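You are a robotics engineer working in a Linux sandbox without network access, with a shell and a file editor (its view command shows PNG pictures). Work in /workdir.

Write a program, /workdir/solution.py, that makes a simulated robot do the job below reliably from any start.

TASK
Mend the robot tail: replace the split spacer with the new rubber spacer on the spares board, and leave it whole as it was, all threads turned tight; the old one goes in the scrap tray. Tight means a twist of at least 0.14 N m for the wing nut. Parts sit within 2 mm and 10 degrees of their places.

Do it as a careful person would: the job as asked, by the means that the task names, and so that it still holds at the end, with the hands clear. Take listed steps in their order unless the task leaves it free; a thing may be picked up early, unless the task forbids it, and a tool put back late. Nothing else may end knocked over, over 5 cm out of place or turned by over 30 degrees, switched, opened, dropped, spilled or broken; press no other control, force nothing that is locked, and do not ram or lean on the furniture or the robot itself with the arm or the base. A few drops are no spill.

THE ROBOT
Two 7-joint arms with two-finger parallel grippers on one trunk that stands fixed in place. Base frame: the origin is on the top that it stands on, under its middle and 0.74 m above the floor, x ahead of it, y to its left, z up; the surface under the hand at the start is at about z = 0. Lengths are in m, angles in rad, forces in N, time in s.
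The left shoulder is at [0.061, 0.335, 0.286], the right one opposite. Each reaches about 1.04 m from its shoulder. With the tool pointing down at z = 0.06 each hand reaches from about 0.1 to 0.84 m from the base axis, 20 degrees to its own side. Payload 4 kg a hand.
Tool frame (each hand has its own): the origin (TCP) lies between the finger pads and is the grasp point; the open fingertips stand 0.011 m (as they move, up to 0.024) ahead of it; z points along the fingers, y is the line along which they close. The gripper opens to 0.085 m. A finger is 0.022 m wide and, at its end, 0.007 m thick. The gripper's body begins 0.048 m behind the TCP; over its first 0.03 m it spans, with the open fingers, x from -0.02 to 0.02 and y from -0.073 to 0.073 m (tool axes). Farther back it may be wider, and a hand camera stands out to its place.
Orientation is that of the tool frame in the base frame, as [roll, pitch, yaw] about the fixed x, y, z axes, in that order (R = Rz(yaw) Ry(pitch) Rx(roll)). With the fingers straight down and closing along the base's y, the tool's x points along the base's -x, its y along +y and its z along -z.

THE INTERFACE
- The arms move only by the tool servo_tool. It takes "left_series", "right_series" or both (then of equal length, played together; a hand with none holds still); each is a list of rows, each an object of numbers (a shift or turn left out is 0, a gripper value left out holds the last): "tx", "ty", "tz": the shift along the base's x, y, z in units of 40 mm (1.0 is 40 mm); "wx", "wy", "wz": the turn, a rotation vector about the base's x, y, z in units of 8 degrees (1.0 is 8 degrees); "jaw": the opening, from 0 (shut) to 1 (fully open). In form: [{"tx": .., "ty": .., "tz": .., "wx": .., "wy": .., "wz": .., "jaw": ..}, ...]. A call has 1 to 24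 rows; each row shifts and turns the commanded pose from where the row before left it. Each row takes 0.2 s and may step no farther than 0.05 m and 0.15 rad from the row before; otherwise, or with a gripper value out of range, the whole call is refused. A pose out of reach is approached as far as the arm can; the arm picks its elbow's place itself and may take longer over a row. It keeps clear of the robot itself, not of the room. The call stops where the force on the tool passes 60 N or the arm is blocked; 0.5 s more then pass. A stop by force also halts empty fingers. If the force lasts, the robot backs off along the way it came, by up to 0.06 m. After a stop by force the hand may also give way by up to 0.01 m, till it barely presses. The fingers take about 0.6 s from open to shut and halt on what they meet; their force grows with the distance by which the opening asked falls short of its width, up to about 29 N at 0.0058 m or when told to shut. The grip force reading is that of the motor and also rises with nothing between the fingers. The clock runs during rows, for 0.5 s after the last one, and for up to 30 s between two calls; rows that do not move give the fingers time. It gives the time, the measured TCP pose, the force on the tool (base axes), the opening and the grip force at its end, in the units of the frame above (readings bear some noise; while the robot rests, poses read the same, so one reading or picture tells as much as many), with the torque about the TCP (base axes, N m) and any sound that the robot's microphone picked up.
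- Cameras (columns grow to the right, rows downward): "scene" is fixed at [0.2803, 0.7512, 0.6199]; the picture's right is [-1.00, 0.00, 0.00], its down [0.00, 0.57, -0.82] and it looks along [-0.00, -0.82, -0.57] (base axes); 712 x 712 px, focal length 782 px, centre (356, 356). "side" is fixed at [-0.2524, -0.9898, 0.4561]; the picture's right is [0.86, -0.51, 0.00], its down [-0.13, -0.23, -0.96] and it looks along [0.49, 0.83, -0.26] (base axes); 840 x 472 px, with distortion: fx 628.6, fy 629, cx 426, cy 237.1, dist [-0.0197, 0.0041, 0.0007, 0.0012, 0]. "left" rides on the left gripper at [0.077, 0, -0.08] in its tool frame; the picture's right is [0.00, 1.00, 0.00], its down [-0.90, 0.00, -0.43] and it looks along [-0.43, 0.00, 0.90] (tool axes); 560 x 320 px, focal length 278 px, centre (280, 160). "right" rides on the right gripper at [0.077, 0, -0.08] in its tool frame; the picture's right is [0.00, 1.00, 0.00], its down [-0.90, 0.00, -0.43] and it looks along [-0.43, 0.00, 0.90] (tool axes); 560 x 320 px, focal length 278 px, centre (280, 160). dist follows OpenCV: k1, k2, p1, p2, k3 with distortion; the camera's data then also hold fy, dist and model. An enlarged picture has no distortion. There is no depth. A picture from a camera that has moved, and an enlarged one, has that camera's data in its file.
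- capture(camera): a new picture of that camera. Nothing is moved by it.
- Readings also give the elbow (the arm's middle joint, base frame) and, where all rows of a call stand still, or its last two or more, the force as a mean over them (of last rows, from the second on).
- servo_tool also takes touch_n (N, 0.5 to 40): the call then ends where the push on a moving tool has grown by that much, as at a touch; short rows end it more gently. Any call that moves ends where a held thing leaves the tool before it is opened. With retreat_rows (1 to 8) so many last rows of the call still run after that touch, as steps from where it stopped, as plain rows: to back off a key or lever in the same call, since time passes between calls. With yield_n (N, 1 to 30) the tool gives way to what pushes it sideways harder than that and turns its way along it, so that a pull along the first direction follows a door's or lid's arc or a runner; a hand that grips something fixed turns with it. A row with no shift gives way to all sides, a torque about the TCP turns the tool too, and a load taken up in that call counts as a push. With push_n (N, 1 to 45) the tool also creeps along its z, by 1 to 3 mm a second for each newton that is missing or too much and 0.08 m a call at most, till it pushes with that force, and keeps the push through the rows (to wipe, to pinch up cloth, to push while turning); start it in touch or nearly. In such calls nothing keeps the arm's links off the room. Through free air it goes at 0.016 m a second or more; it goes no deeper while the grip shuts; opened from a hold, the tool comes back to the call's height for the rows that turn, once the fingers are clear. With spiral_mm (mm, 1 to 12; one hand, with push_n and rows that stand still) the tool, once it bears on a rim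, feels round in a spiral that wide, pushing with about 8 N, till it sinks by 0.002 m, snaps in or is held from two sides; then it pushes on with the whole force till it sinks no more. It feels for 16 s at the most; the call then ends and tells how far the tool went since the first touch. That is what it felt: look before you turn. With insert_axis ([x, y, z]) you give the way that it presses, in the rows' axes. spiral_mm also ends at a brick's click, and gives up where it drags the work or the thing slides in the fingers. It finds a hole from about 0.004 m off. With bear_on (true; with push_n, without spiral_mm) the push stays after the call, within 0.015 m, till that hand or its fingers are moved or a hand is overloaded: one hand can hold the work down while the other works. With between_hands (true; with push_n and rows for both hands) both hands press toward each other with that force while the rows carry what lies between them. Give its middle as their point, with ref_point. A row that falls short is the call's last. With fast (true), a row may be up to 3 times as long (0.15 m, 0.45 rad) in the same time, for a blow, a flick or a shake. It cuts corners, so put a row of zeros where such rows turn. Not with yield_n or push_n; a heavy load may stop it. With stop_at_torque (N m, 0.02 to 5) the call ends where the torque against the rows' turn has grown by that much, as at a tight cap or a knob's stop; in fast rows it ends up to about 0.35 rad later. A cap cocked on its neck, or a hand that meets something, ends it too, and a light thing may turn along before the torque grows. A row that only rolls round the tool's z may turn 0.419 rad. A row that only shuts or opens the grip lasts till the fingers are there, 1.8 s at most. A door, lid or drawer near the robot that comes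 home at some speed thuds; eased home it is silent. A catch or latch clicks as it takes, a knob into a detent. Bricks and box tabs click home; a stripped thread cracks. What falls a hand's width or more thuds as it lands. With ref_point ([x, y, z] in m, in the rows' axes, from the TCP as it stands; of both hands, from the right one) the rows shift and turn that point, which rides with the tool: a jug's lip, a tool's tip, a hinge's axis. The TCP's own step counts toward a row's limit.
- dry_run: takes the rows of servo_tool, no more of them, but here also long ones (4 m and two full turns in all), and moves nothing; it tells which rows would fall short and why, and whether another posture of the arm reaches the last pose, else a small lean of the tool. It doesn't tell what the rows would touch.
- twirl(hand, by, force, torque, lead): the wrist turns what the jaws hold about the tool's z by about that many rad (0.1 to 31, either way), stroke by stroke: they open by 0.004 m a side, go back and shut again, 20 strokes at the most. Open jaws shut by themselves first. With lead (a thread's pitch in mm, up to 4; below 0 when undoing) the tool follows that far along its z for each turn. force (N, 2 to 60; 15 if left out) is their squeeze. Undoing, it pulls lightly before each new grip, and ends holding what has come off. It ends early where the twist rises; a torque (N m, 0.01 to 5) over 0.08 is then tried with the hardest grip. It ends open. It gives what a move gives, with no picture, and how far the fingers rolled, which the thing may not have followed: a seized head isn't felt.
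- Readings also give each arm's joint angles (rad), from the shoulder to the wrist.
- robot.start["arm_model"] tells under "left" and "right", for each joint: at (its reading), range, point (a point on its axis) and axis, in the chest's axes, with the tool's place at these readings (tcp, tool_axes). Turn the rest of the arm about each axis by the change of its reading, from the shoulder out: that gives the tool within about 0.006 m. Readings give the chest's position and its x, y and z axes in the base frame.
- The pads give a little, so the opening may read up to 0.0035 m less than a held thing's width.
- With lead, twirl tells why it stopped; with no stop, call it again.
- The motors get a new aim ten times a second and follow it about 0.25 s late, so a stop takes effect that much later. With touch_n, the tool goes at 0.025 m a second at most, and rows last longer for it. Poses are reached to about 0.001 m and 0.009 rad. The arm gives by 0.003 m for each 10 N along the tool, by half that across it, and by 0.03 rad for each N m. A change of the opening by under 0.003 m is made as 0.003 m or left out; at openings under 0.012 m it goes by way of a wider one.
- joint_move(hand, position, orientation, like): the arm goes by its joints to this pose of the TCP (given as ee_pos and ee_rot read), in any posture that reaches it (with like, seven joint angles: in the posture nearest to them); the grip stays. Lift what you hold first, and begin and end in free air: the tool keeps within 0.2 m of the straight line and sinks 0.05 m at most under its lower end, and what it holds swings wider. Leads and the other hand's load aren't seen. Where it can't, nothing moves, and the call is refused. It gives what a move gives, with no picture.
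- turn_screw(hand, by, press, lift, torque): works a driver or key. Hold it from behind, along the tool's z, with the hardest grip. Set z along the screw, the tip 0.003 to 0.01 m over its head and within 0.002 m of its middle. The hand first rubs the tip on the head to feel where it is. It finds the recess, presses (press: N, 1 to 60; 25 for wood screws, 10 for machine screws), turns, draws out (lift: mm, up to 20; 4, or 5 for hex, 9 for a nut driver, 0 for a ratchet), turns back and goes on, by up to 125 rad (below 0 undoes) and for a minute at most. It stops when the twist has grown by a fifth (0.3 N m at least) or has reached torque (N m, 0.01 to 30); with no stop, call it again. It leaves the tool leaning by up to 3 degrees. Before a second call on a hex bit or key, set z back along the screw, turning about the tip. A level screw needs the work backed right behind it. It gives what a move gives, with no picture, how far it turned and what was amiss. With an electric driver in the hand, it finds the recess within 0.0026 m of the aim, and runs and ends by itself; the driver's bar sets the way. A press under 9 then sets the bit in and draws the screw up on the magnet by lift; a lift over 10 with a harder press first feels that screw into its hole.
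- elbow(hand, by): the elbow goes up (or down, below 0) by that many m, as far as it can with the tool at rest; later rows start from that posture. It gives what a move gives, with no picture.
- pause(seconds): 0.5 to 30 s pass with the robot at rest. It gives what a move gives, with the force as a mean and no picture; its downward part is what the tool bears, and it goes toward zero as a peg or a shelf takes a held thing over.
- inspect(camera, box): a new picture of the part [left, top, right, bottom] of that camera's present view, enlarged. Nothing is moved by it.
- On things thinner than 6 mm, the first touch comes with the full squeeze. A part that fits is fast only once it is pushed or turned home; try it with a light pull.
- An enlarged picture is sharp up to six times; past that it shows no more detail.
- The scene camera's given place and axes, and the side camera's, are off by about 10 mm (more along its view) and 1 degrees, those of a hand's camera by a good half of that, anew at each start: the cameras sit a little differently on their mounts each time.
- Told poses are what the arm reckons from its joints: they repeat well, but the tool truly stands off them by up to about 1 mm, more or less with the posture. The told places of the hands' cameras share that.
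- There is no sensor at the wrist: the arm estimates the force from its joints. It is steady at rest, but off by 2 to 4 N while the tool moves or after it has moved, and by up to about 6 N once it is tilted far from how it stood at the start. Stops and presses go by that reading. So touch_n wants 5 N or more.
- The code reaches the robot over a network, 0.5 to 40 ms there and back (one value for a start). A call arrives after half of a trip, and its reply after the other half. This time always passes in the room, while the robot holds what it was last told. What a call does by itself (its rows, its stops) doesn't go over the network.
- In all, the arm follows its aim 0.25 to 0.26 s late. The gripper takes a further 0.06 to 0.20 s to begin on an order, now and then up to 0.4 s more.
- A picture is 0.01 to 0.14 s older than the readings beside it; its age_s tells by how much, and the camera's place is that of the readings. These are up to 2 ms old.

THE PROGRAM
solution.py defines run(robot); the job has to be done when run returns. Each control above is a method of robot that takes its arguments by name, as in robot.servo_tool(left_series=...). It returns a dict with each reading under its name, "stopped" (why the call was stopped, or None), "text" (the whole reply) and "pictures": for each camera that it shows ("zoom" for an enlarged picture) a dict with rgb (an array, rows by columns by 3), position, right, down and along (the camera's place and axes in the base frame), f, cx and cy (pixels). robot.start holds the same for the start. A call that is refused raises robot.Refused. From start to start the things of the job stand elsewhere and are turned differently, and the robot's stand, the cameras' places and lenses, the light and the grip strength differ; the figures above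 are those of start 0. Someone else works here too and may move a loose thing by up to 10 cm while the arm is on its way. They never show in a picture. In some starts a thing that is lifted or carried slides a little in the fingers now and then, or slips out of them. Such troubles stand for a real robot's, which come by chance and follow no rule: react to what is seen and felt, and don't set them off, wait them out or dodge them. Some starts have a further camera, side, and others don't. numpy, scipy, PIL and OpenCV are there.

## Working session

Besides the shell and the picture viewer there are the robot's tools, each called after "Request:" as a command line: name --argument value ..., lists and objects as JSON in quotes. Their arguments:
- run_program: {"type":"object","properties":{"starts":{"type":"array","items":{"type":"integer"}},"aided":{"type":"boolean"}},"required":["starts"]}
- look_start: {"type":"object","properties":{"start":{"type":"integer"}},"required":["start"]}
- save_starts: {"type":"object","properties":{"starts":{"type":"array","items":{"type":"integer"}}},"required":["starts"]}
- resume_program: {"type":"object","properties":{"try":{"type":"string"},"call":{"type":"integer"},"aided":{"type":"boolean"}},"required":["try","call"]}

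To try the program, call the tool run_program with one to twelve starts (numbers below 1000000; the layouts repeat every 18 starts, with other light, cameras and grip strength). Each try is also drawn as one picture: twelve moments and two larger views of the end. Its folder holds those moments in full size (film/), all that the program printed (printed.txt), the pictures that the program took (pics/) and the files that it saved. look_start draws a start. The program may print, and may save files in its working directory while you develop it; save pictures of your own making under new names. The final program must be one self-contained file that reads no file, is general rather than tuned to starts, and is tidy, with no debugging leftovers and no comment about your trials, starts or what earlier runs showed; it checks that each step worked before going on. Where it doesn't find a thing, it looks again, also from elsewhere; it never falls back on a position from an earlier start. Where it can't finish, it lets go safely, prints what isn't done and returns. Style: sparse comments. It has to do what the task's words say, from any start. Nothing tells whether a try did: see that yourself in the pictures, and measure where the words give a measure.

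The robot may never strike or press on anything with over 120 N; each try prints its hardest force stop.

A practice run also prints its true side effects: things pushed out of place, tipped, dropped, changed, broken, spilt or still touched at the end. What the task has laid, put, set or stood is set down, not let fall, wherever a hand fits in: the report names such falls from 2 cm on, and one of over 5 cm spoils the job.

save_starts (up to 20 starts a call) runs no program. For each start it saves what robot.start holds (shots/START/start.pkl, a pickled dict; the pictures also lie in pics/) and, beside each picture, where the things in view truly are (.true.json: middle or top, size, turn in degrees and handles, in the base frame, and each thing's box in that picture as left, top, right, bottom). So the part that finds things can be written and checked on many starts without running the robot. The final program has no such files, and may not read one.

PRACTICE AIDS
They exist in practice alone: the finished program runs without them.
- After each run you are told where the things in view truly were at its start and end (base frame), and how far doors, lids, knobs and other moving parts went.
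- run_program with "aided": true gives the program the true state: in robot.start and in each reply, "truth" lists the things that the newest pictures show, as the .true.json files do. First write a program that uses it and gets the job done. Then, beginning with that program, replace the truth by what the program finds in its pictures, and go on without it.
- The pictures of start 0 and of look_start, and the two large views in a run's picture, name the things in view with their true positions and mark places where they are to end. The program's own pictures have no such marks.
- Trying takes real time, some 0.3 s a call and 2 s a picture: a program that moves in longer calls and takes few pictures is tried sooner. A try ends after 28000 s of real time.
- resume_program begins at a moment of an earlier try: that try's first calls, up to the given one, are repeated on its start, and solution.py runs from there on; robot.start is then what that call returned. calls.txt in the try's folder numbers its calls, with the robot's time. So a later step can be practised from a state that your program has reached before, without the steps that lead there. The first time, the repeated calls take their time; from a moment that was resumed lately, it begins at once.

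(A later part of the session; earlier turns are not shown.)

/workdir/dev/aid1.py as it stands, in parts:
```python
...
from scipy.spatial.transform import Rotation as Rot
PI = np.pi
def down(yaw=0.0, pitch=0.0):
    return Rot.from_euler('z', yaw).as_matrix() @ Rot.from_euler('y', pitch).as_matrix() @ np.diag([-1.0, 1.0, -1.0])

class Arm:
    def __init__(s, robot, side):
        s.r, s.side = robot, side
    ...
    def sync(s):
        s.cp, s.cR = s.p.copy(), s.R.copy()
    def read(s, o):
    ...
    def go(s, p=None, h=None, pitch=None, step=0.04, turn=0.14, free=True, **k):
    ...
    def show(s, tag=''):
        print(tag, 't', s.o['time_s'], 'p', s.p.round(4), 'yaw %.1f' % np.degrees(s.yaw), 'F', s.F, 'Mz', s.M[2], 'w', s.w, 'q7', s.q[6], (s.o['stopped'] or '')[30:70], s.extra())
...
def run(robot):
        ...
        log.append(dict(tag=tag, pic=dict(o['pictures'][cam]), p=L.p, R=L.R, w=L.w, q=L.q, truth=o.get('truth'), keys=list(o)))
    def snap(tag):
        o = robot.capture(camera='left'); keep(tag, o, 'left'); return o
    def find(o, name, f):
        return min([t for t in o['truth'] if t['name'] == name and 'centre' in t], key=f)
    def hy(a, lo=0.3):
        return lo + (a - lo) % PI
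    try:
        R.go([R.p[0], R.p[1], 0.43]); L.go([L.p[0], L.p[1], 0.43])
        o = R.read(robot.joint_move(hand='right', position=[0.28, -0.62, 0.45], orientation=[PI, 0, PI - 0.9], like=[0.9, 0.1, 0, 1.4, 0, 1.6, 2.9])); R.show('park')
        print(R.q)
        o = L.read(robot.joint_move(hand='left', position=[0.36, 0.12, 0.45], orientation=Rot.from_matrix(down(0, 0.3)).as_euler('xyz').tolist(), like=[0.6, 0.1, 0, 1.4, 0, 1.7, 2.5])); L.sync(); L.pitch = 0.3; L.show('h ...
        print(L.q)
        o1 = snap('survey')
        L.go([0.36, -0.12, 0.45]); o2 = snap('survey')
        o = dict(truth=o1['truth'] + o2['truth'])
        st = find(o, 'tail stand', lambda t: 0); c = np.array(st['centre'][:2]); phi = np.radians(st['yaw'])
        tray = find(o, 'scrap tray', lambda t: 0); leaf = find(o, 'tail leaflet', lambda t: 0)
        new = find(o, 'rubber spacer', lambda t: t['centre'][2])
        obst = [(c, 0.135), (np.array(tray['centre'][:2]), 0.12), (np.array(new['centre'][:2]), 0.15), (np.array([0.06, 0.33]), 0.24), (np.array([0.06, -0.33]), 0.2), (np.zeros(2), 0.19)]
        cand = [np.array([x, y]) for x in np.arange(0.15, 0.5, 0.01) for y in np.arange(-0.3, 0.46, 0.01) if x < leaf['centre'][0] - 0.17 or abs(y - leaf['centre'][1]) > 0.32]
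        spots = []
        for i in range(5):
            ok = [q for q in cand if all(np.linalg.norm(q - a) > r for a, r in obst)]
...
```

Request:
run_program --starts '[9,2,11,4,7,8]' --aided true

```text
start 9: the program crashed; ended at 13 s after 7 calls; force stops 0; side effects: none; picture: runs/009_start9/film.png
truly, at the start (base frame, m): tail stand middle [0.402, -0.01, 0.088], turned -106.0 degrees; tail segment middle [0.4, -0.017, 0.036], turned -106.0 degrees; rubber spacer middle [0.402, -0.01, 0.049], turned -106.0 degrees; tail segment middle [0.4, -0.017, 0.062], turned -106.0 degrees; rubber spacer middle [0.402, -0.01, 0.075], turned -106.0 degrees; tail segment middle [0.4, -0.017, 0.088], turned -106.0 degrees; rubber spacer middle [0.357, 0.238, 0.013], turned -18.0 degrees; tail segment middle [0.4, -0.017, 0.113], turned -106.0 degrees; rubber spacer middle [0.402, -0.01, 0.126], turned -106.0 degrees; tail segment middle [0.401, -0.017, 0.139], turned -106.0 degrees; wing nut middle [0.402, -0.01, 0.157], turned -106.0 degrees; tail tip middle [0.402, -0.01, 0.184], turned -106.0 degrees; split spacer middle [0.402, -0.01, 0.101], turned -106.0 degrees; scrap tray top [0.343, -0.249, 0.004], turned -94.0 degrees; tail leaflet middle [0.584, 0.033, 0.133], turned -89.0 degrees; scrap tray middle [0.343, -0.249, 0.015], turned -94.0 degrees
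truly, at the end (base frame, m): tail stand middle [0.402, -0.01, 0.088], turned -106.0 degrees; tail segment middle [0.4, -0.017, 0.036], turned -106.0 degrees; rubber spacer middle [0.402, -0.01, 0.049], turned -106.0 degrees; tail segment middle [0.4, -0.017, 0.062], turned -106.0 degrees; rubber spacer middle [0.402, -0.01, 0.075], turned -106.0 degrees; tail segment middle [0.4, -0.017, 0.088], turned -106.0 degrees; rubber spacer middle [0.357, 0.238, 0.013], turned -18.0 degrees; tail segment middle [0.4, -0.017, 0.113], turned -106.0 degrees; rubber spacer middle [0.402, -0.01, 0.126], turned -106.0 degrees; tail segment middle [0.401, -0.017, 0.139], turned -106.0 degrees; wing nut middle [0.402, -0.01, 0.157], turned -106.0 degrees; tail tip middle [0.402, -0.01, 0.184], turned -106.0 degrees; split spacer middle [0.402, -0.01, 0.101], turned -106.0 degrees; scrap tray top [0.343, -0.249, 0.004], turned -94.0 degrees; tail leaflet middle [0.584, 0.033, 0.133], turned -89.0 degrees
park t 10.2 p [ 0.2799 -0.62    0.4497] yaw -51.7 F [1.  0.4 2.3] Mz 0.02 w 0.0852 q7 2.463  
[1.272, -0.623, 1.267, 1.285, 0.649, 1.979, 2.463]
home t 11.9 p [0.3603 0.1201 0.4501] yaw 0.0 F [-1.1 -2.5  1.9] Mz -0.13 w 0.0852 q7 2.487  
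[0.267, 0.356, -0.377, 1.031, -0.052, 2.021, 2.487]
OFF [0.0003 0.1452 0.0007] t 13.2 p [0.3603 0.0252 0.4507] yaw -0.0 F [ 0.4 -0.6  1.6] Mz -0.11 w 0.0852 q7 2.276  left hand out of reach, approached as far as the arm can: row 4 (row 4: joint 6 at its end (1 is at the shoulder); short by 0.023 m and 0.017 rad)
Traceback (most recent call last):
  File "solution.py", line 99, in run
    tray = find(o, 'scrap tray', lambda t: 0); leaf = find(o, 'tail leaflet', lambda t: 0)
  File "solution.py", line 86, in find
    return min([t for t in o['truth'] if t['name'] == name and 'centre' in t], key=f)
ValueError: min() iterable argument is empty

start 2: the program crashed; ended at 12 s after 7 calls; force stops 0; side effects: none; picture: runs/009_start2/film.png
truly, at the start (base frame, m): tail stand middle [0.174, -0.026, 0.088], turned -115.0 degrees; tail segment middle [0.171, -0.032, 0.036], turned -115.0 degrees; rubber spacer middle [0.174, -0.026, 0.049], turned -115.0 degrees; tail segment middle [0.171, -0.032, 0.062], turned -115.0 degrees; rubber spacer middle [0.174, -0.026, 0.075], turned -115.0 degrees; tail segment middle [0.171, -0.032, 0.088], turned -115.0 degrees; rubber spacer middle [0.214, 0.223, 0.013], turned 104.0 degrees; tail segment middle [0.171, -0.032, 0.113], turned -115.0 degrees; rubber spacer middle [0.174, -0.026, 0.126], turned -115.0 degrees; tail segment middle [0.172, -0.032, 0.139], turned -115.0 degrees; wing nut middle [0.174, -0.026, 0.157], turned -115.0 degrees; tail tip middle [0.174, -0.026, 0.184], turned -115.0 degrees; split spacer middle [0.174, -0.026, 0.101], turned -115.0 degrees; scrap tray top [0.239, -0.222, 0.004], turned -104.0 degrees; tail leaflet middle [0.442, 0.02, 0.133], turned -96.0 degrees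; scrap tray middle [0.239, -0.222, 0.015], turned -104.0 degrees
truly, at the end (base frame, m): tail stand middle [0.174, -0.026, 0.088], turned -115.0 degrees; tail segment middle [0.171, -0.032, 0.036], turned -115.0 degrees; rubber spacer middle [0.174, -0.026, 0.049], turned -115.0 degrees; tail segment middle [0.171, -0.032, 0.062], turned -115.0 degrees; rubber spacer middle [0.174, -0.026, 0.075], turned -115.0 degrees; tail segment middle [0.171, -0.032, 0.088], turned -115.0 degrees; rubber spacer middle [0.214, 0.223, 0.013], turned 104.0 degrees; tail segment middle [0.171, -0.032, 0.113], turned -115.0 degrees; rubber spacer middle [0.174, -0.026, 0.126], turned -115.0 degrees; tail segment middle [0.172, -0.032, 0.139], turned -115.0 degrees; wing nut middle [0.174, -0.026, 0.157], turned -115.0 degrees; tail tip middle [0.174, -0.026, 0.184], turned -115.0 degrees; split spacer middle [0.174, -0.026, 0.101], turned -115.0 degrees; scrap tray top [0.239, -0.222, 0.004], turned -104.0 degrees; tail leaflet middle [0.442, 0.02, 0.133], turned -96.0 degrees
park t 9.2 p [ 0.28   -0.6202  0.4503] yaw -51.6 F [-0.3  1.6  2.1] Mz -0.09 w 0.0851 q7 2.464  
[1.267, -0.62, 1.265, 1.286, 0.646, 1.974, 2.464]
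home t 10.9 p [0.3601 0.1195 0.4499] yaw -0.1 F [0.5 1.2 0.2] Mz 0.09 w 0.0851 q7 2.48  
[0.251, 0.356, -0.401, 1.035, -0.045, 2.014, 2.48]
OFF [0.0006 0.1525 0.0019] t 12.2 p [0.3606 0.0325 0.4519] yaw 0.5 F [2.  0.9 0.6] Mz 0.02 w 0.0851 q7 2.274  left hand out of reach, approached as far as the arm can: row 3 (row 3: joint 6 at its end (1 is at the shoulder); short by 0.011 m and 0.017 rad)
Traceback (most recent call last):
  File "solution.py", line 99, in run
    tray = find(o, 'scrap tray', lambda t: 0); leaf = find(o, 'tail leaflet', lambda t: 0)
  File "solution.py", line 86, in find
    return min([t for t in o['truth'] if t['name'] == name and 'centre' in t], key=f)
ValueError: min() iterable argument is empty

start 11: the program crashed; ended at 24 s after 7 calls; force stops 0; side effects: none; picture: runs/009_start11/film.png
truly, at the start (base frame, m): tail stand middle [0.292, 0.117, 0.088], turned -93.0 degrees; tail segment middle [0.291, 0.111, 0.036], turned -93.0 degrees; rubber spacer middle [0.292, 0.117, 0.049], turned -93.0 degrees; tail segment middle [0.291, 0.111, 0.062], turned -93.0 degrees; rubber spacer middle [0.292, 0.117, 0.075], turned -93.0 degrees; tail segment middle [0.291, 0.111, 0.088], turned -93.0 degrees; rubber spacer middle [0.349, 0.316, 0.011], turned 60.0 degrees; tail segment middle [0.291, 0.111, 0.113], turned -93.0 degrees; rubber spacer middle [0.292, 0.117, 0.126], turned -93.0 degrees; tail segment middle [0.291, 0.111, 0.139], turned -93.0 degrees; wing nut middle [0.292, 0.117, 0.157], turned -93.0 degrees; tail tip middle [0.292, 0.117, 0.184], turned -93.0 degrees; split spacer middle [0.292, 0.117, 0.101], turned -93.0 degrees; scrap tray top [0.319, -0.117, 0.004], turned -125.0 degrees; tail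 leaflet middle [0.515, 0.029, 0.133], turned -86.0 degrees; scrap tray middle [0.319, -0.117, 0.015], turned -125.0 degrees
truly, at the end (base frame, m): tail stand middle [0.292, 0.117, 0.088], turned -93.0 degrees; tail segment middle [0.291, 0.111, 0.036], turned -93.0 degrees; rubber spacer middle [0.292, 0.117, 0.049], turned -93.0 degrees; tail segment middle [0.291, 0.111, 0.062], turned -93.0 degrees; rubber spacer middle [0.292, 0.117, 0.075], turned -93.0 degrees; tail segment middle [0.291, 0.111, 0.088], turned -93.0 degrees; rubber spacer middle [0.349, 0.316, 0.011], turned 60.0 degrees; tail segment middle [0.291, 0.111, 0.113], turned -93.0 degrees; rubber spacer middle [0.292, 0.117, 0.126], turned -93.0 degrees; tail segment middle [0.291, 0.111, 0.139], turned -93.0 degrees; wing nut middle [0.292, 0.117, 0.157], turned -93.0 degrees; tail tip middle [0.292, 0.117, 0.184], turned -93.0 degrees; split spacer middle [0.292, 0.117, 0.101], turned -93.0 degrees; scrap tray top [0.319, -0.117, 0.004], turned -125.0 degrees; tail leaflet middle [0.515, 0.029, 0.133], turned -86.0 degrees
park t 6.9 p [ 0.2798 -0.6206  0.4497] yaw -51.7 F [1.3 0.4 0. ] Mz 0.04 w 0.0853 q7 2.468  
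[1.271, -0.62, 1.271, 1.286, 0.648, 1.976, 2.468]
home t 22.5 p [0.3603 0.1201 0.4503] yaw 0.2 F [ 2.  -1.2 -0.9] Mz -0.09 w 0.0853 q7 2.48  
[0.258, 0.356, -0.391, 1.031, -0.049, 2.019, 2.48]
OFF [-0.0002  0.1499  0.0008] t 24.1 p [0.3598 0.0299 0.4508] yaw 0.2 F [ 0.1 -0.4  0. ] Mz -0.02 w 0.0853 q7 2.269  left hand out of reach, approached as far as the arm can: row 4 (row 4: joint 6 at its end (1 is at the shoulder); short by 0.027 m and 0.017 rad)
Traceback (most recent call last):
  File "solution.py", line 99, in run
    tray = find(o, 'scrap tray', lambda t: 0); leaf = find(o, 'tail leaflet', lambda t: 0)
  File "solution.py", line 86, in find
    return min([t for t in o['truth'] if t['name'] == name and 'centre' in t], key=f)
ValueError: min() iterable argument is empty

start 4: the program crashed; ended at 22 s after 7 calls; force stops 0; side effects: none; picture: runs/009_start4/film.png
truly, at the start (base frame, m): tail stand middle [0.205, -0.075, 0.088], turned 180.0 degrees; tail segment middle [0.198, -0.075, 0.036], turned 180.0 degrees; rubber spacer middle [0.205, -0.075, 0.049], turned 180.0 degrees; tail segment middle [0.198, -0.075, 0.062], turned 180.0 degrees; rubber spacer middle [0.205, -0.075, 0.075], turned 180.0 degrees; tail segment middle [0.198, -0.075, 0.088], turned 180.0 degrees; rubber spacer middle [0.208, 0.138, 0.013], turned 30.0 degrees; tail segment middle [0.198, -0.075, 0.113], turned 180.0 degrees; rubber spacer middle [0.205, -0.075, 0.126], turned 180.0 degrees; tail segment middle [0.198, -0.075, 0.139], turned 180.0 degrees; wing nut middle [0.205, -0.075, 0.157], turned 180.0 degrees; tail tip middle [0.205, -0.075, 0.184], turned 180.0 degrees; split spacer middle [0.205, -0.075, 0.101], turned 180.0 degrees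; scrap tray top [0.214, -0.354, 0.004], turned -114.0 degrees; tail leaflet middle [0.434, -0.121, 0.133], turned -93.0 degrees; scrap tray middle [0.214, -0.354, 0.015], turned -114.0 degrees
truly, at the end (base frame, m): tail stand middle [0.205, -0.075, 0.088], turned 180.0 degrees; tail segment middle [0.198, -0.075, 0.036], turned 180.0 degrees; rubber spacer middle [0.205, -0.075, 0.049], turned 180.0 degrees; tail segment middle [0.198, -0.075, 0.062], turned 180.0 degrees; rubber spacer middle [0.205, -0.075, 0.075], turned 180.0 degrees; tail segment middle [0.198, -0.075, 0.088], turned 180.0 degrees; rubber spacer middle [0.208, 0.138, 0.013], turned 30.0 degrees; tail segment middle [0.198, -0.075, 0.113], turned 180.0 degrees; rubber spacer middle [0.205, -0.075, 0.126], turned 180.0 degrees; tail segment middle [0.198, -0.075, 0.139], turned 180.0 degrees; wing nut middle [0.205, -0.075, 0.157], turned 180.0 degrees; tail tip middle [0.205, -0.075, 0.184], turned 180.0 degrees; split spacer middle [0.205, -0.075, 0.101], turned 180.0 degrees; scrap tray top [0.214, -0.354, 0.004], turned -114.0 degrees; tail leaflet middle [0.434, -0.121, 0.133], turned -93.0 degrees
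park t 18.1 p [ 0.2799 -0.6199  0.4496] yaw -51.8 F [-1.4 -0.3  0.4] Mz 0.23 w 0.085 q7 2.456  
[1.269, -0.621, 1.262, 1.292, 0.651, 1.976, 2.456]
home t 20.2 p [0.36   0.1201 0.4498] yaw 0.1 F [-0.1  0.  -2.3] Mz -0.22 w 0.085 q7 2.492  
[0.271, 0.353, -0.365, 1.037, -0.059, 2.016, 2.492]
OFF [-0.0008  0.1522 -0.0002] t 21.7 p [0.3592 0.0322 0.4498] yaw 0.0 F [-2.7 -1.  -1.6] Mz -0.19 w 0.085 q7 2.262  left hand out of reach, approached as far as the arm can: row 4 (row 4: joint 6 at its end (1 is at the shoulder); short by 0.03 m and 0.0 rad)
Traceback (most recent call last):
  File "solution.py", line 99, in run
    tray = find(o, 'scrap tray', lambda t: 0); leaf = find(o, 'tail leaflet', lambda t: 0)
  File "solution.py", line 86, in find
    return min([t for t in o['truth'] if t['name'] == name and 'centre' in t], key=f)
ValueError: min() iterable argument is empty

start 7: the program crashed; ended at 16 s after 7 calls; force stops 0; side effects: none; picture: runs/009_start7/film.png
truly, at the start (base frame, m): tail stand middle [0.422, 0.074, 0.088], turned -119.0 degrees; tail segment middle [0.419, 0.069, 0.036], turned -119.0 degrees; rubber spacer middle [0.422, 0.074, 0.049], turned -119.0 degrees; tail segment middle [0.419, 0.069, 0.062], turned -119.0 degrees; rubber spacer middle [0.422, 0.074, 0.075], turned -119.0 degrees; tail segment middle [0.419, 0.069, 0.088], turned -119.0 degrees; rubber spacer middle [0.364, 0.232, 0.012], turned 27.0 degrees; tail segment middle [0.419, 0.069, 0.113], turned -119.0 degrees; rubber spacer middle [0.422, 0.074, 0.126], turned -119.0 degrees; tail segment middle [0.419, 0.069, 0.139], turned -119.0 degrees; wing nut middle [0.422, 0.074, 0.157], turned -119.0 degrees; tail tip middle [0.422, 0.074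, 0.184], turned -119.0 degrees; split spacer middle [0.422, 0.074, 0.101], turned -119.0 degrees; scrap tray top [0.374, -0.276, 0.004], turned -112.0 degrees; tail leaflet middle [0.627, -0.04, 0.133], turned -90.0 degrees; spares board middle [0.418, 0.234, 0.004], turned -78.0 degrees
truly, at the end (base frame, m): tail stand middle [0.422, 0.074, 0.088], turned -119.0 degrees; tail segment middle [0.419, 0.069, 0.036], turned -119.0 degrees; rubber spacer middle [0.422, 0.074, 0.049], turned -119.0 degrees; tail segment middle [0.419, 0.069, 0.062], turned -119.0 degrees; rubber spacer middle [0.422, 0.074, 0.075], turned -119.0 degrees; tail segment middle [0.419, 0.069, 0.088], turned -119.0 degrees; rubber spacer middle [0.364, 0.232, 0.012], turned 27.0 degrees; tail segment middle [0.419, 0.069, 0.113], turned -119.0 degrees; rubber spacer middle [0.422, 0.074, 0.126], turned -119.0 degrees; tail segment middle [0.419, 0.069, 0.139], turned -119.0 degrees; wing nut middle [0.422, 0.074, 0.157], turned -119.0 degrees; tail tip middle [0.422, 0.074, 0.184], turned -119.0 degrees; split spacer middle [0.422, 0.074, 0.101], turned -119.0 degrees; scrap tray top [0.374, -0.276, 0.004], turned -112.0 degrees
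park t 8.3 p [ 0.2797 -0.6197  0.4501] yaw -51.7 F [ 0.9 -0.3 -0.4] Mz -0.08 w 0.0853 q7 2.466  
[1.264, -0.618, 1.269, 1.29, 0.642, 1.972, 2.466]
home t 13.9 p [0.36   0.12   0.4495] yaw 0.2 F [-1.   0.3  1. ] Mz -0.13 w 0.0853 q7 2.491  
[0.274, 0.353, -0.358, 1.037, -0.061, 2.018, 2.491]
OFF [-0.0004  0.1518 -0.0012] t 15.4 p [0.3596 0.0318 0.4488] yaw -0.2 F [0.  2.2 0.4] Mz -0.05 w 0.0853 q7 2.262  left hand out of reach, approached as far as the arm can: row 4 (row 4: joint 6 at its end (1 is at the shoulder); short by 0.03 m and 0.0 rad)
Traceback (most recent call last):
  File "solution.py", line 99, in run
    tray = find(o, 'scrap tray', lambda t: 0); leaf = find(o, 'tail leaflet', lambda t: 0)
  File "solution.py", line 86, in find
    return min([t for t in o['truth'] if t['name'] == name and 'centre' in t], key=f)
ValueError: min() iterable argument is empty

start 8: the program crashed; ended at 21 s after 7 calls; force stops 0; side effects: none; picture: runs/009_start8/film.png
truly, at the start (base frame, m): tail stand middle [0.213, -0.139, 0.088], turned -113.0 degrees; tail segment middle [0.21, -0.145, 0.036], turned -113.0 degrees; rubber spacer middle [0.213, -0.139, 0.049], turned -113.0 degrees; tail segment middle [0.21, -0.145, 0.062], turned -113.0 degrees; rubber spacer middle [0.213, -0.139, 0.075], turned -113.0 degrees; tail segment middle [0.21, -0.145, 0.088], turned -113.0 degrees; rubber spacer middle [0.358, 0.27, 0.013], turned 41.0 degrees; tail segment middle [0.21, -0.145, 0.113], turned -113.0 degrees; rubber spacer middle [0.213, -0.139, 0.126], turned -113.0 degrees; tail segment middle [0.21, -0.145, 0.139], turned -113.0 degrees; wing nut middle [0.213, -0.139, 0.157], turned -113.0 degrees; tail tip middle [0.213,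 -0.139, 0.184], turned -113.0 degrees; split spacer middle [0.213, -0.139, 0.101], turned -113.0 degrees; scrap tray top [0.361, -0.22, 0.004], turned -114.0 degrees; tail leaflet middle [0.596, -0.031, 0.133], turned -83.0 degrees; scrap tray middle [0.361, -0.22, 0.015], turned -114.0 degrees
truly, at the end (base frame, m): tail stand middle [0.213, -0.139, 0.088], turned -113.0 degrees; tail segment middle [0.21, -0.145, 0.036], turned -113.0 degrees; rubber spacer middle [0.213, -0.139, 0.049], turned -113.0 degrees; tail segment middle [0.21, -0.145, 0.062], turned -113.0 degrees; rubber spacer middle [0.213, -0.139, 0.075], turned -113.0 degrees; tail segment middle [0.21, -0.145, 0.088], turned -113.0 degrees; rubber spacer middle [0.358, 0.27, 0.013], turned 41.0 degrees; tail segment middle [0.21, -0.145, 0.113], turned -113.0 degrees; rubber spacer middle [0.213, -0.139, 0.126], turned -113.0 degrees; tail segment middle [0.21, -0.145, 0.139], turned -113.0 degrees; wing nut middle [0.213, -0.139, 0.157], turned -113.0 degrees; tail tip middle [0.213, -0.139, 0.184], turned -113.0 degrees; split spacer middle [0.213, -0.139, 0.101], turned -113.0 degrees; scrap tray top [0.361, -0.22, 0.004], turned -114.0 degrees; tail leaflet middle [0.596, -0.031, 0.133], turned -83.0 degrees
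park t 17.7 p [ 0.2802 -0.6197  0.4503] yaw -51.8 F [ 1.4  0.  -1.1] Mz 0.01 w 0.0853 q7 2.454  
[1.274, -0.623, 1.262, 1.286, 0.651, 1.981, 2.454]
home t 19.3 p [0.3598 0.1199 0.4498] yaw -0.1 F [ 0.9  0.1 -0.2] Mz -0.15 w 0.0853 q7 2.496  
[0.269, 0.349, -0.367, 1.04, -0.059, 2.012, 2.496]
OFF [ 3.000e-04  1.575e-01 -1.000e-04] t 20.8 p [0.3603 0.0375 0.4499] yaw 0.2 F [ 0.6  1.6 -0.4] Mz 0.14 w 0.0853 q7 2.278  left hand out of reach, approached as far as the arm can: row 3 (row 3: joint 6 at its end (1 is at the shoulder); short by 0.015 m and 0.0 rad)
Traceback (most recent call last):
  File "solution.py", line 99, in run
    tray = find(o, 'scrap tray', lambda t: 0); leaf = find(o, 'tail leaflet', lambda t: 0)
  File "solution.py", line 86, in find
    return min([t for t in o['truth'] if t['name'] == name and 'centre' in t], key=f)
ValueError: min() iterable argument is empty
```

```bash
cd /workdir; python3 - <<'E'
s=open('dev/aid1.py').read()
a=s.index("        R.go([R.p[0], R.p[1], 0.43])"); b=s.index("        o = dict(truth")
s=s[:a]+'''        R.go([R.p[0], R.p[1], 0.40]); R.go([0.28, -0.62, 0.42], -0.4 if R.q[6] > 0 else 0.0); R.show('park'); print(R.q)
        L.go([L.p[0], L.p[1], 0.40])
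        o = L.read(robot.joint_move(hand='left', position=[0.22, 0.12, 0.40], orientation=[PI, 0, PI], like=[0.9, -0.2, 0, 1.7, 0, 1.6, 2.2])); L.sync(); L.show('home')
        print(L.q)
        o1 = snap('survey')
        L.go([0.22, -0.16, 0.40]); o2 = snap('survey'); print(L.q)
'''+s[b:]
s=s.replace("PI = np.pi\n","PI = np.pi\n_f = open('out.txt', 'w')\ndef print(*a):\n    _f.write(' '.join(str(x) for x in a) + '\\n'); _f.flush()\n",1)
open('dev/aid1.py','w').write(s)
E
cp dev/aid1.py solution.py
```

```text
(no output)
```

Request:
run_program --starts '[9,2,11,4,8]' --aided true

```text
start 9: the program crashed; ended at 10 s after 7 calls; force stops 0; side effects: none; picture: runs/010_start9/film.png
truly, at the start (base frame, m): tail stand middle [0.402, -0.01, 0.088], turned -106.0 degrees; tail segment middle [0.4, -0.017, 0.036], turned -106.0 degrees; rubber spacer middle [0.402, -0.01, 0.049], turned -106.0 degrees; tail segment middle [0.4, -0.017, 0.062], turned -106.0 degrees; rubber spacer middle [0.402, -0.01, 0.075], turned -106.0 degrees; tail segment middle [0.4, -0.017, 0.088], turned -106.0 degrees; rubber spacer middle [0.357, 0.238, 0.013], turned -18.0 degrees; tail segment middle [0.4, -0.017, 0.113], turned -106.0 degrees; rubber spacer middle [0.402, -0.01, 0.126], turned -106.0 degrees; tail segment middle [0.401, -0.017, 0.139], turned -106.0 degrees; wing nut middle [0.402, -0.01, 0.157], turned -106.0 degrees; tail tip middle [0.402, -0.01, 0.184], turned -106.0 degrees; split spacer middle [0.402, -0.01, 0.101], turned -106.0 degrees; scrap tray top [0.343, -0.249, 0.004], turned -94.0 degrees; tail leaflet middle [0.584, 0.033, 0.133], turned -89.0 degrees; scrap tray middle [0.343, -0.249, 0.015], turned -94.0 degrees
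truly, at the end (base frame, m): tail stand middle [0.402, -0.01, 0.088], turned -106.0 degrees; tail segment middle [0.4, -0.017, 0.036], turned -106.0 degrees; rubber spacer middle [0.402, -0.01, 0.049], turned -106.0 degrees; tail segment middle [0.4, -0.017, 0.062], turned -106.0 degrees; rubber spacer middle [0.402, -0.01, 0.075], turned -106.0 degrees; tail segment middle [0.4, -0.017, 0.088], turned -106.0 degrees; rubber spacer middle [0.357, 0.238, 0.013], turned -18.0 degrees; tail segment middle [0.4, -0.017, 0.113], turned -106.0 degrees; rubber spacer middle [0.402, -0.01, 0.126], turned -106.0 degrees; tail segment middle [0.401, -0.017, 0.139], turned -106.0 degrees; wing nut middle [0.402, -0.01, 0.157], turned -106.0 degrees; tail tip middle [0.402, -0.01, 0.184], turned -106.0 degrees; split spacer middle [0.402, -0.01, 0.101], turned -106.0 degrees; scrap tray top [0.343, -0.249, 0.004], turned -94.0 degrees; scrap tray middle [0.343, -0.249, 0.015], turned -94.0 degrees
Traceback (most recent call last):
  File "solution.py", line 101, in run
    tray = find(o, 'scrap tray', lambda t: 0); leaf = find(o, 'tail leaflet', lambda t: 0)
                                                      ~~~~^^^^^^^^^^^^^^^^^^^^^^^^^^^^^^^^
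  File "solution.py", line 89, in find
    return min([t for t in o['truth'] if t['name'] == name and 'centre' in t], key=f)
ValueError: min() iterable argument is empty

start 2: the program crashed; ended at 337 s after 200 calls; force stops 1, the hardest at 60 N; side effects: scrap tray was pushed out of place; picture: runs/010_start2/film.png
truly, at the start (base frame, m): tail stand middle [0.174, -0.026, 0.088], turned -115.0 degrees; tail segment middle [0.171, -0.032, 0.036], turned -115.0 degrees; rubber spacer middle [0.174, -0.026, 0.049], turned -115.0 degrees; tail segment middle [0.171, -0.032, 0.062], turned -115.0 degrees; rubber spacer middle [0.174, -0.026, 0.075], turned -115.0 degrees; tail segment middle [0.171, -0.032, 0.088], turned -115.0 degrees; rubber spacer middle [0.214, 0.223, 0.013], turned 104.0 degrees; tail segment middle [0.171, -0.032, 0.113], turned -115.0 degrees; rubber spacer middle [0.174, -0.026, 0.126], turned -115.0 degrees; tail segment middle [0.172, -0.032, 0.139], turned -115.0 degrees; wing nut middle [0.174, -0.026, 0.157], turned -115.0 degrees; tail tip middle [0.174, -0.026, 0.184], turned -115.0 degrees; split spacer middle [0.174, -0.026, 0.101], turned -115.0 degrees; scrap tray top [0.239, -0.222, 0.004], turned -104.0 degrees; tail leaflet middle [0.442, 0.02, 0.133], turned -96.0 degrees; scrap tray middle [0.239, -0.222, 0.015], turned -104.0 degrees
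truly, at the end (base frame, m): tail stand middle [0.202, -0.106, 0.088], turned -143.0 degrees; tail segment middle [0.197, -0.109, 0.036], turned -143.0 degrees; rubber spacer middle [0.202, -0.105, 0.049], turned -143.0 degrees; tail segment middle [0.197, -0.109, 0.062], turned -143.0 degrees; rubber spacer middle [0.202, -0.105, 0.075], turned -135.0 degrees; tail segment middle [0.197, -0.109, 0.088], turned -141.0 degrees; rubber spacer middle [0.214, 0.223, 0.013], turned 104.0 degrees; tail segment middle [0.468, 0.333, 0.008], turned -115.0 degrees; rubber spacer middle [0.29, 0.42, 0.005], turned -115.0 degrees; tail segment middle [0.387, 0.334, 0.008], turned -115.0 degrees; wing nut middle [0.31, 0.34, 0.008], turned 124.0 degrees; tail tip middle [0.271, 0.07, 0.017], turned -115.0 degrees; split spacer middle [0.202, -0.105, 0.101], turned -152.0 degrees; scrap tray top [0.253, -0.296, 0.004], turned -88.0 degrees; spares board middle [0.188, 0.191, 0.004], turned -82.0 degrees; tail leaflet middle [0.442, 0.02, 0.133], turned -96.0 degrees
Traceback (most recent call last):
  File "solution.py", line 163, in run
    take('new', q, 0.0105, 0.033, 0.6, 0.013, 0.08); off = L.p[2] - 0.008
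    ~~~~^^^^^^^^^^^^^^^^^^^^^^^^^^^^^^^^^^^^^^^^^^^
  File "solution.py", line 117, in take
    L.go(np.r_[xy, hover], h); L.jaw(w + 0.016)
    ~~~~^^^^^^^^^^^^^^^^^^^^^
  File "solution.py", line 48, in go
    o = s.play([s.cp + (p - s.cp) * x for x in f], [down(s.h + (h - s.h) * x, s.pitch + (pitch - s.pitch) * x) for x in f], **k)
  File "solution.py", line 38, in play
    o = s.read(s.r.servo_tool(**{s.side + '_series': rows}, **k))
               ~~~~~~~~~~~~~~^^^^^^^^^^^^^^^^^^^^^^^^^^^^^^^^^^^
Refused: row 1 steps farther than a row can; nothing moved

start 11: the program ran to its end; ended at 616 s after 377 calls; force stops 1, the hardest at 68 N; side effects: none; picture: runs/010_start11/film.png
truly, at the start (base frame, m): tail stand middle [0.292, 0.117, 0.088], turned -93.0 degrees; tail segment middle [0.291, 0.111, 0.036], turned -93.0 degrees; rubber spacer middle [0.292, 0.117, 0.049], turned -93.0 degrees; tail segment middle [0.291, 0.111, 0.062], turned -93.0 degrees; rubber spacer middle [0.292, 0.117, 0.075], turned -93.0 degrees; tail segment middle [0.291, 0.111, 0.088], turned -93.0 degrees; rubber spacer middle [0.349, 0.316, 0.011], turned 60.0 degrees; tail segment middle [0.291, 0.111, 0.113], turned -93.0 degrees; rubber spacer middle [0.292, 0.117, 0.126], turned -93.0 degrees; tail segment middle [0.291, 0.111, 0.139], turned -93.0 degrees; wing nut middle [0.292, 0.117, 0.157], turned -93.0 degrees; tail tip middle [0.292, 0.117, 0.184], turned -93.0 degrees; split spacer middle [0.292, 0.117, 0.101], turned -93.0 degrees; scrap tray top [0.319, -0.117, 0.004], turned -125.0 degrees; tail leaflet middle [0.515, 0.029, 0.133], turned -86.0 degrees; scrap tray middle [0.319, -0.117, 0.015], turned -125.0 degrees
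truly, at the end (base frame, m): tail stand middle [0.32, -0.118, 0.118], turned -35.0 degrees; tail segment middle [0.325, -0.122, 0.066], turned -35.0 degrees; rubber spacer middle [0.319, -0.119, 0.079], turned -35.0 degrees; tail segment middle [0.325, -0.122, 0.092], turned -35.0 degrees; rubber spacer middle [0.319, -0.119, 0.105], turned -35.0 degrees; tail segment middle [0.325, -0.122, 0.118], turned -35.0 degrees; rubber spacer middle [0.338, 0.331, 0.005], turned 81.0 degrees; tail segment middle [0.292, 0.123, 0.008], turned -90.0 degrees; rubber spacer middle [0.291, 0.118, 0.021], turned -94.0 degrees; tail segment middle [0.13, -0.12, 0.008], turned -108.0 degrees; wing nut middle [0.224, 0.141, 0.006], turned 46.0 degrees; tail tip middle [0.292, 0.118, 0.043], turned -93.0 degrees; split spacer middle [0.32, -0.119, 0.131], turned -35.0 degrees; scrap tray top [0.32, -0.12, 0.004], turned -125.0 degrees; spares board middle [0.29, 0.268, 0.004], turned -105.0 degrees; tail leaflet middle [0.515, 0.029, 0.133], turned -86.0 degrees

start 4: the program ran to its end; ended at 618 s after 372 calls; force stops 1, the hardest at 70 N; side effects: none; picture: runs/010_start4/film.png
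truly, at the start (base frame, m): tail stand middle [0.205, -0.075, 0.088], turned 180.0 degrees; tail segment middle [0.198, -0.075, 0.036], turned 180.0 degrees; rubber spacer middle [0.205, -0.075, 0.049], turned 180.0 degrees; tail segment middle [0.198, -0.075, 0.062], turned 180.0 degrees; rubber spacer middle [0.205, -0.075, 0.075], turned 180.0 degrees; tail segment middle [0.198, -0.075, 0.088], turned 180.0 degrees; rubber spacer middle [0.208, 0.138, 0.013], turned 30.0 degrees; tail segment middle [0.198, -0.075, 0.113], turned 180.0 degrees; rubber spacer middle [0.205, -0.075, 0.126], turned 180.0 degrees; tail segment middle [0.198, -0.075, 0.139], turned 180.0 degrees; wing nut middle [0.205, -0.075, 0.157], turned 180.0 degrees; tail tip middle [0.205, -0.075, 0.184], turned 180.0 degrees; split spacer middle [0.205, -0.075, 0.101], turned 180.0 degrees; scrap tray top [0.214, -0.354, 0.004], turned -114.0 degrees; tail leaflet middle [0.434, -0.121, 0.133], turned -93.0 degrees; scrap tray middle [0.214, -0.354, 0.015], turned -114.0 degrees
truly, at the end (base frame, m): tail stand middle [0.21, -0.34, 0.117], turned 157.0 degrees; tail segment middle [0.205, -0.338, 0.065], turned 157.0 degrees; rubber spacer middle [0.21, -0.34, 0.078], turned 157.0 degrees; tail segment middle [0.204, -0.338, 0.09], turned 157.0 degrees; rubber spacer middle [0.21, -0.34, 0.104], turned 157.0 degrees; tail segment middle [0.203, -0.337, 0.116], turned 157.0 degrees; rubber spacer middle [0.204, -0.075, 0.005], turned 174.0 degrees; tail segment middle [0.202, -0.076, 0.018], turned -174.0 degrees; rubber spacer middle [0.207, -0.079, 0.031], turned 168.0 degrees; tail segment middle [0.207, -0.077, 0.044], turned 151.0 degrees; wing nut middle [0.279, 0.078,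 0.008], turned -72.0 degrees; tail tip middle [0.204, -0.075, 0.069], turned -180.0 degrees; split spacer middle [0.209, -0.34, 0.13], turned 157.0 degrees; scrap tray top [0.216, -0.358, 0.004], turned -114.0 degrees; tail leaflet middle [0.434, -0.121, 0.133], turned -93.0 degrees; spares board middle [0.255, 0.163, 0.004], turned -84.0 degrees

start 8: the program crashed; ended at 10 s after 7 calls; force stops 0; side effects: none; picture: runs/010_start8/film.png
truly, at the start (base frame, m): tail stand middle [0.213, -0.139, 0.088], turned -113.0 degrees; tail segment middle [0.21, -0.145, 0.036], turned -113.0 degrees; rubber spacer middle [0.213, -0.139, 0.049], turned -113.0 degrees; tail segment middle [0.21, -0.145, 0.062], turned -113.0 degrees; rubber spacer middle [0.213, -0.139, 0.075], turned -113.0 degrees; tail segment middle [0.21, -0.145, 0.088], turned -113.0 degrees; rubber spacer middle [0.358, 0.27, 0.013], turned 41.0 degrees; tail segment middle [0.21, -0.145, 0.113], turned -113.0 degrees; rubber spacer middle [0.213, -0.139, 0.126], turned -113.0 degrees; tail segment middle [0.21, -0.145, 0.139], turned -113.0 degrees; wing nut middle [0.213, -0.139, 0.157], turned -113.0 degrees; tail tip middle [0.213, -0.139, 0.184], turned -113.0 degrees; split spacer middle [0.213, -0.139, 0.101], turned -113.0 degrees; scrap tray top [0.361, -0.22, 0.004], turned -114.0 degrees; tail leaflet middle [0.596, -0.031, 0.133], turned -83.0 degrees; scrap tray middle [0.361, -0.22, 0.015], turned -114.0 degrees
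truly, at the end (base frame, m): tail stand middle [0.213, -0.139, 0.088], turned -113.0 degrees; tail segment middle [0.21, -0.145, 0.036], turned -113.0 degrees; rubber spacer middle [0.213, -0.139, 0.049], turned -113.0 degrees; tail segment middle [0.21, -0.145, 0.062], turned -113.0 degrees; rubber spacer middle [0.213, -0.139, 0.075], turned -113.0 degrees; tail segment middle [0.21, -0.145, 0.088], turned -113.0 degrees; rubber spacer middle [0.358, 0.27, 0.013], turned 41.0 degrees; tail segment middle [0.21, -0.145, 0.113], turned -113.0 degrees; rubber spacer middle [0.213, -0.139, 0.126], turned -113.0 degrees; tail segment middle [0.21, -0.145, 0.139], turned -113.0 degrees; wing nut middle [0.213, -0.139, 0.157], turned -113.0 degrees; tail tip middle [0.213, -0.139, 0.184], turned -113.0 degrees; split spacer middle [0.213, -0.139, 0.101], turned -113.0 degrees; scrap tray top [0.361, -0.22, 0.004], turned -114.0 degrees; scrap tray middle [0.361, -0.22, 0.015], turned -114.0 degrees
Traceback (most recent call last):
  File "solution.py", line 101, in run
    tray = find(o, 'scrap tray', lambda t: 0); leaf = find(o, 'tail leaflet', lambda t: 0)
                                                      ~~~~^^^^^^^^^^^^^^^^^^^^^^^^^^^^^^^^
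  File "solution.py", line 89, in find
    return min([t for t in o['truth'] if t['name'] == name and 'centre' in t], key=f)
ValueError: min() iterable argument is empty
```

```bash
cd /workdir; cat runs/010_start9/out.txt | cut -c1-170
```

```text
park t 4.1 p [ 0.2795 -0.6204  0.4196] yaw -23.0 F [ 0.2 -0.2  0.7] Mz 0.02 w 0.0852 q7 2.866  
[-1.784, 0.707, -1.883, 1.34, 0.724, 1.946, 2.866]
home t 7.6 p [0.2199 0.1198 0.4005] yaw 0.0 F [-0.1 -2.1  0.5] Mz -0.11 w 0.0852 q7 2.224  
[0.925, -0.12, 0.009, 1.67, 0.002, 1.59, 2.224]
[1.201, 0.52, -0.112, 0.871, 0.056, 1.756, 1.854]
```

```bash
cd /workdir; cat runs/010_start4/out.txt | cut -c1-150 | grep -v "^undo [1-4]" | head -62; echo; grep -n -A8 "took old" runs/010_start11/out.txt runs/010_start2/out.txt -h -B4 | cut -c1-170
```

```text
park t 3.1 p [ 0.2794 -0.6204  0.4195] yaw 0.0 F [ 0.1 -0.7 -2.3] Mz 0.17 w 0.085 q7 -2.126  
[-0.41, 0.124, 0.616, 1.384, -0.073, 1.658, -2.126]
home t 7.2 p [0.2202 0.12   0.4005] yaw 0.2 F [-1.4 -1.8 -0.7] Mz -0.17 w 0.085 q7 2.231  
[0.911, -0.119, 0.003, 1.67, -0.005, 1.592, 2.231]
[1.206, 0.524, -0.106, 0.864, 0.058, 1.763, 1.859]
spots [[0.22, -0.21], [0.35, 0.2], [0.3, 0.26], [0.43, 0.2], [0.38, 0.27]]
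       tail tip [0.205, -0.075, 0.184] 180.0 0
took tip t 31.1 p [ 0.2045 -0.0751  0.1919] yaw 179.6 F [ 0.4 -1.7  0. ] Mz -0.16 w 0.0175 q7 -0.976  
lifted t 32.4 p [ 0.2045 -0.0754  0.2147] yaw 179.6 F [-1.6 -0.5 -1.9] Mz -0.3 w 0.0175 q7 -0.997  heard: pop
       tail tip [0.205, -0.075, 0.207] 180.0 0
laid t 38.3 p [ 0.2203 -0.2104  0.0252] yaw 179.6 F [-0.2 -0.8  1.5] Mz -0.13 w 0.0175 q7 -0.958 the force on the tool changed by as much 
       tail tip [0.22, -0.211, 0.017] 180.0 0
       wing nut [0.205, -0.075, 0.157] 180.0 0
took nut t 51.4 p [ 0.2051 -0.075   0.1738] yaw 90.2 F [-1.2 -1.9  0.6] Mz 0.0 w 0.0339 q7 0.408  
undo 0.75 t 66.7 p [ 0.2049 -0.0753  0.175 ] yaw 178.5 F [-0.9 -2.9 -1.4] Mz -0.22 w 0.0339 q7 -1.176  
undo 5.25 t 174.8 p [ 0.2045 -0.0753  0.1791] yaw 178.4 F [-0.4 -1.4 -1.5] Mz -0.29 w 0.0339 q7 -1.335  
       wing nut [0.205, -0.075, 0.162] -93.0 0
undo 5.75 t 187.2 p [ 0.2047 -0.0754  0.1796] yaw 178.4 F [-0.3 -1.4 -1.4] Mz -0.21 w 0.0339 q7 -1.347  
       wing nut [0.205, -0.075, 0.162] 87.0 0
undo 6.25 t 199.0 p [ 0.205  -0.0748  0.1801] yaw 178.5 F [-1.4 -0.9 -1.8] Mz -0.12 w 0.0339 q7 -1.368  
       wing nut [0.204, -0.075, 0.163] -93.0 0
       wing nut [0.205, -0.075, 0.163] -93.0 1
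lifted t 209.4 p [ 0.2046 -0.0749  0.2156] yaw -1.4 F [-1.1 -3.2 -0.4] Mz -0.05 w 0.0339 q7 1.319  
       wing nut [0.204, -0.075, 0.198] -93.0 1
laid t 216.0 p [0.3502 0.2007 0.0247] yaw 34.3 F [-2.6  0.6  0.8] Mz -0.26 w 0.0339 q7 1.021 the force on the tool changed by as much 
       wing nut [0.35, 0.199, 0.008] -57.0 0
       rubber spacer [0.205, -0.075, 0.126] -180.0 0
       tail segment [0.198, -0.075, 0.139] -180.0 0
took seg5 t 231.8 p [ 0.2056 -0.0751  0.1576] yaw 180.1 F [-1.8  0.4  0.2] Mz -0.27 w 0.0316 q7 -1.543  
lifted t 233.7 p [ 0.2053 -0.0753  0.2177] yaw 180.1 F [-0.6 -1.1 -1.6] Mz -0.25 w 0.0316 q7 -1.485  
       tail segment [0.198, -0.075, 0.2] -180.0 0
laid t 240.4 p [0.3    0.2599 0.0262] yaw 180.1 F [-1.  -0.6  1. ] Mz -0.16 w 0.0316 q7 -0.614 the force on the tool changed by as much 
       tail segment [0.293, 0.26, 0.008] 180.0 0
       tail segment [0.198, -0.075, 0.114] -180.0 0
       rubber spacer [0.205, -0.075, 0.127] -180.0 0
took spacer t 254.1 p [ 0.2054 -0.0747  0.1463] yaw 180.1 F [ 0.3 -0.7  1.1] Mz -0.17 w 0.0328 q7 -1.581  
lifted t 256.3 p [ 0.2045 -0.0749  0.215 ] yaw 180.1 F [-2.6 -2.1 -1.7] Mz -0.07 w 0.0328 q7 -1.522  
       rubber spacer [0.204, -0.075, 0.195] -180.0 1
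laid t 263.2 p [0.43   0.1998 0.0244] yaw 180.0 F [-1.7 -1.2  0.6] Mz -0.13 w 0.0328 q7 -0.815 the force on the tool changed by as much 
       rubber spacer [0.429, 0.2, 0.005] -180.0 0
       tail segment [0.198, -0.075, 0.114] -180.0 0
       split spacer [0.204, -0.075, 0.101] -180.0 0
took seg4 t 277.6 p [ 0.2051 -0.0749  0.1325] yaw 180.0 F [-0.7 -2.   0.1] Mz -0.16 w 0.0378 q7 -1.627  
lifted t 280.2 p [ 0.2051 -0.0746  0.2178] yaw 180.1 F [-2.6 -1.  -1.7] Mz -0.31 w 0.0378 q7 -1.529  
       tail segment [0.198, -0.075, 0.199] -178.0 1
laid t 287.3 p [0.3803 0.2702 0.0264] yaw 180.1 F [-0.5 -1.4  1.1] Mz -0.2 w 0.0378 q7 -0.648 the force on the tool changed by as much 
       tail segment [0.373, 0.27, 0.008] -178.0 0
       tail stand [0.205, -0.075, 0.088] -180.0 0
       tail segment [0.198, -0.075, 0.088] -180.0 0
       split spacer [0.204, -0.075, 0.101] -180.0 0
  touch t 301.0 p [ 0.2045 -0.0751  0.1286] yaw 180.1 F [-1.7 -0.3  1.6] Mz -0.08 w 0.0488 q7 -1.642  the force on the tool changed by as muc 
  touch t 302.1 p [ 0.205  -0.0753  0.1286] yaw 180.1 F [-0.9 -1.5  0.9] Mz -0.13 w 0.0488 q7 -1.639 the force on the tool changed by as much 
  touch t 303.3 p [ 0.205  -0.0755  0.1286] yaw 180.1 F [ 0.2 -2.6  0.7] Mz -0.18 w 0.0488 q7 -1.637 the force on the tool changed by as much 
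took old t 304.7 p [ 0.2048 -0.0752  0.1297] yaw 180.1 F [ 0.1 -2.1  3.3] Mz -0.23 w 0.0082 q7 -1.635  
lifted t 307.2 p [ 0.2049 -0.0754  0.2234] yaw 180.0 F [ -0.4  -1.6 -12.7] Mz -0.27 w 0.0082 q7 -1.532  
       tail stand [0.205, -0.075, 0.181] 180.0 0
       tail segment [0.198, -0.075, 0.181] 180.0 0
       split spacer [0.205, -0.075, 0.194] 180.0 0
scrap t 313.5 p [ 0.2127 -0.3425  0.1586] yaw 156.9 F [-1.6 -0.4 -7.4] Mz -0.02 w 0.0082 q7 -1.093 the force on the tool changed by as much stops so f
{'name': 'rubber spacer', 'centre': [0.208, 0.138, 0.013], 'size': [0.033, 0.033, 0.01], 'yaw': 30.0, 'tilt': 0, 'foot_top_z': [0.008, 0.018]}
       rubber spacer [0.208, 0.138, 0.013] 30.0 0
took new t 334.3 p [0.2081 0.1374 0.0335] yaw 34.0 F [-0.9 -2.   1.4] Mz -0.15 w 0.03 q7 0.442  stops so far: 2, the hardest at 70 N

61-       split spacer [0.292, 0.117, 0.101] -93.0 0
62-  touch t 319.8 p [0.2922 0.1167 0.1288] yaw 87.1 F [0.3 1.  2.6] Mz 0.08 w 0.0495 q7 0.176  the force on the tool changed by as muc 
63-  touch t 320.9 p [0.2923 0.1165 0.1288] yaw 87.1 F [ 0.  -0.2 -0.1] Mz 0.08 w 0.0495 q7 0.176 the force on the tool changed by as much 
64-  touch t 322.0 p [0.2924 0.1165 0.1288] yaw 87.1 F [ 0.  -0.6  0.6] Mz 0.07 w 0.0495 q7 0.176 the force on the tool changed by as much 
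65:took old t 323.3 p [0.2921 0.1166 0.1299] yaw 87.1 F [-2.2 -1.9  4.4] Mz -0.08 w 0.008 q7 0.182  
66-lifted t 325.8 p [0.2921 0.1168 0.2242] yaw 87.1 F [  0.7  -0.6 -13. ] Mz -0.11 w 0.008 q7 0.394  
67-       tail stand [0.291, 0.118, 0.182] -93.0 1
68-       tail segment [0.291, 0.111, 0.181] -93.0 1
69-       split spacer [0.291, 0.118, 0.194] -93.0 1
70-scrap t 331.2 p [ 0.3208 -0.1193  0.16  ] yaw 144.9 F [ -1.1  -1.3 -10.1] Mz -0.02 w 0.008 q7 -0.815 the force on the tool changed by as much stops so far: 1, the hard
71-{'name': 'rubber spacer', 'centre': [0.349, 0.316, 0.011], 'size': [0.033, 0.033, 0.01], 'yaw': 60.0, 'tilt': 23, 'foot_top_z': [-0.001, 0.022]}
72-       rubber spacer [0.349, 0.316, 0.011] 60.0 23
73-took new t 351.1 p [0.3493 0.3161 0.0348] yaw 34.3 F [ 0.9 -0.2  5.3] Mz -0.02 w 0.0312 q7 1.19  stops so far: 1, the hardest at 68 N
--
60-       split spacer [0.174, -0.026, 0.101] -115.0 0
61-  touch t 317.9 p [ 0.1739 -0.0258  0.1288] yaw 64.9 F [1.1 0.8 1.2] Mz -0.03 w 0.0496 q7 0.133  the force on the tool changed by as muc 
62-  touch t 319.0 p [ 0.1741 -0.0262  0.1288] yaw 64.9 F [1.9 1.1 1. ] Mz 0.06 w 0.0496 q7 0.133 the force on the tool changed by as much 
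63-  touch t 320.1 p [ 0.1736 -0.0261  0.1288] yaw 64.9 F [2.3 1.8 0.8] Mz 0.06 w 0.0496 q7 0.141 the force on the tool changed by as much 
64:took old t 321.3 p [ 0.1741 -0.0269  0.1298] yaw 64.9 F [2.3 0.2 3.4] Mz 0.07 w 0.008 q7 0.143  
65-lifted t 323.8 p [ 0.174  -0.0257  0.2237] yaw 64.9 F [  0.4   0.  -12.6] Mz -0.14 w 0.008 q7 0.298  
66-       tail stand [0.175, -0.025, 0.182] -115.0 1
67-       tail segment [0.172, -0.031, 0.181] -115.0 1
68-       split spacer [0.174, -0.025, 0.194] -115.0 1
69-scrap t 328.2 p [ 0.2132 -0.142   0.1421] yaw 18.4 F [1.5 0.7 0.5] Mz -0.09 w 0.0 q7 0.935 the force on the tool changed by as much stops so far: 1, the hardest at 60 
70-{'name': 'rubber spacer', 'centre': [0.214, 0.223, 0.013], 'size': [0.033, 0.033, 0.01], 'yaw': 104.0, 'tilt': 0, 'foot_top_z': [0.008, 0.018]}
71-OFF [ 0.0008 -0.0011  0.0247] t 335.4 p [0.2148 0.2219 0.1147] yaw 34.4 F [ 1.7 -0.7  0.6] Mz 0.02 w 0.0435 q7 0.812  left hand out of reach, approached as far as the 
72-OFF [ 0.0019 -0.0018  0.0211] t 336.8 p [0.2159 0.2212 0.1111] yaw 52.9 F [-0.5 -1.7  1.3] Mz 0.0 w 0.0435 q7 0.447  left hand out of reach, approached as far as the a
```

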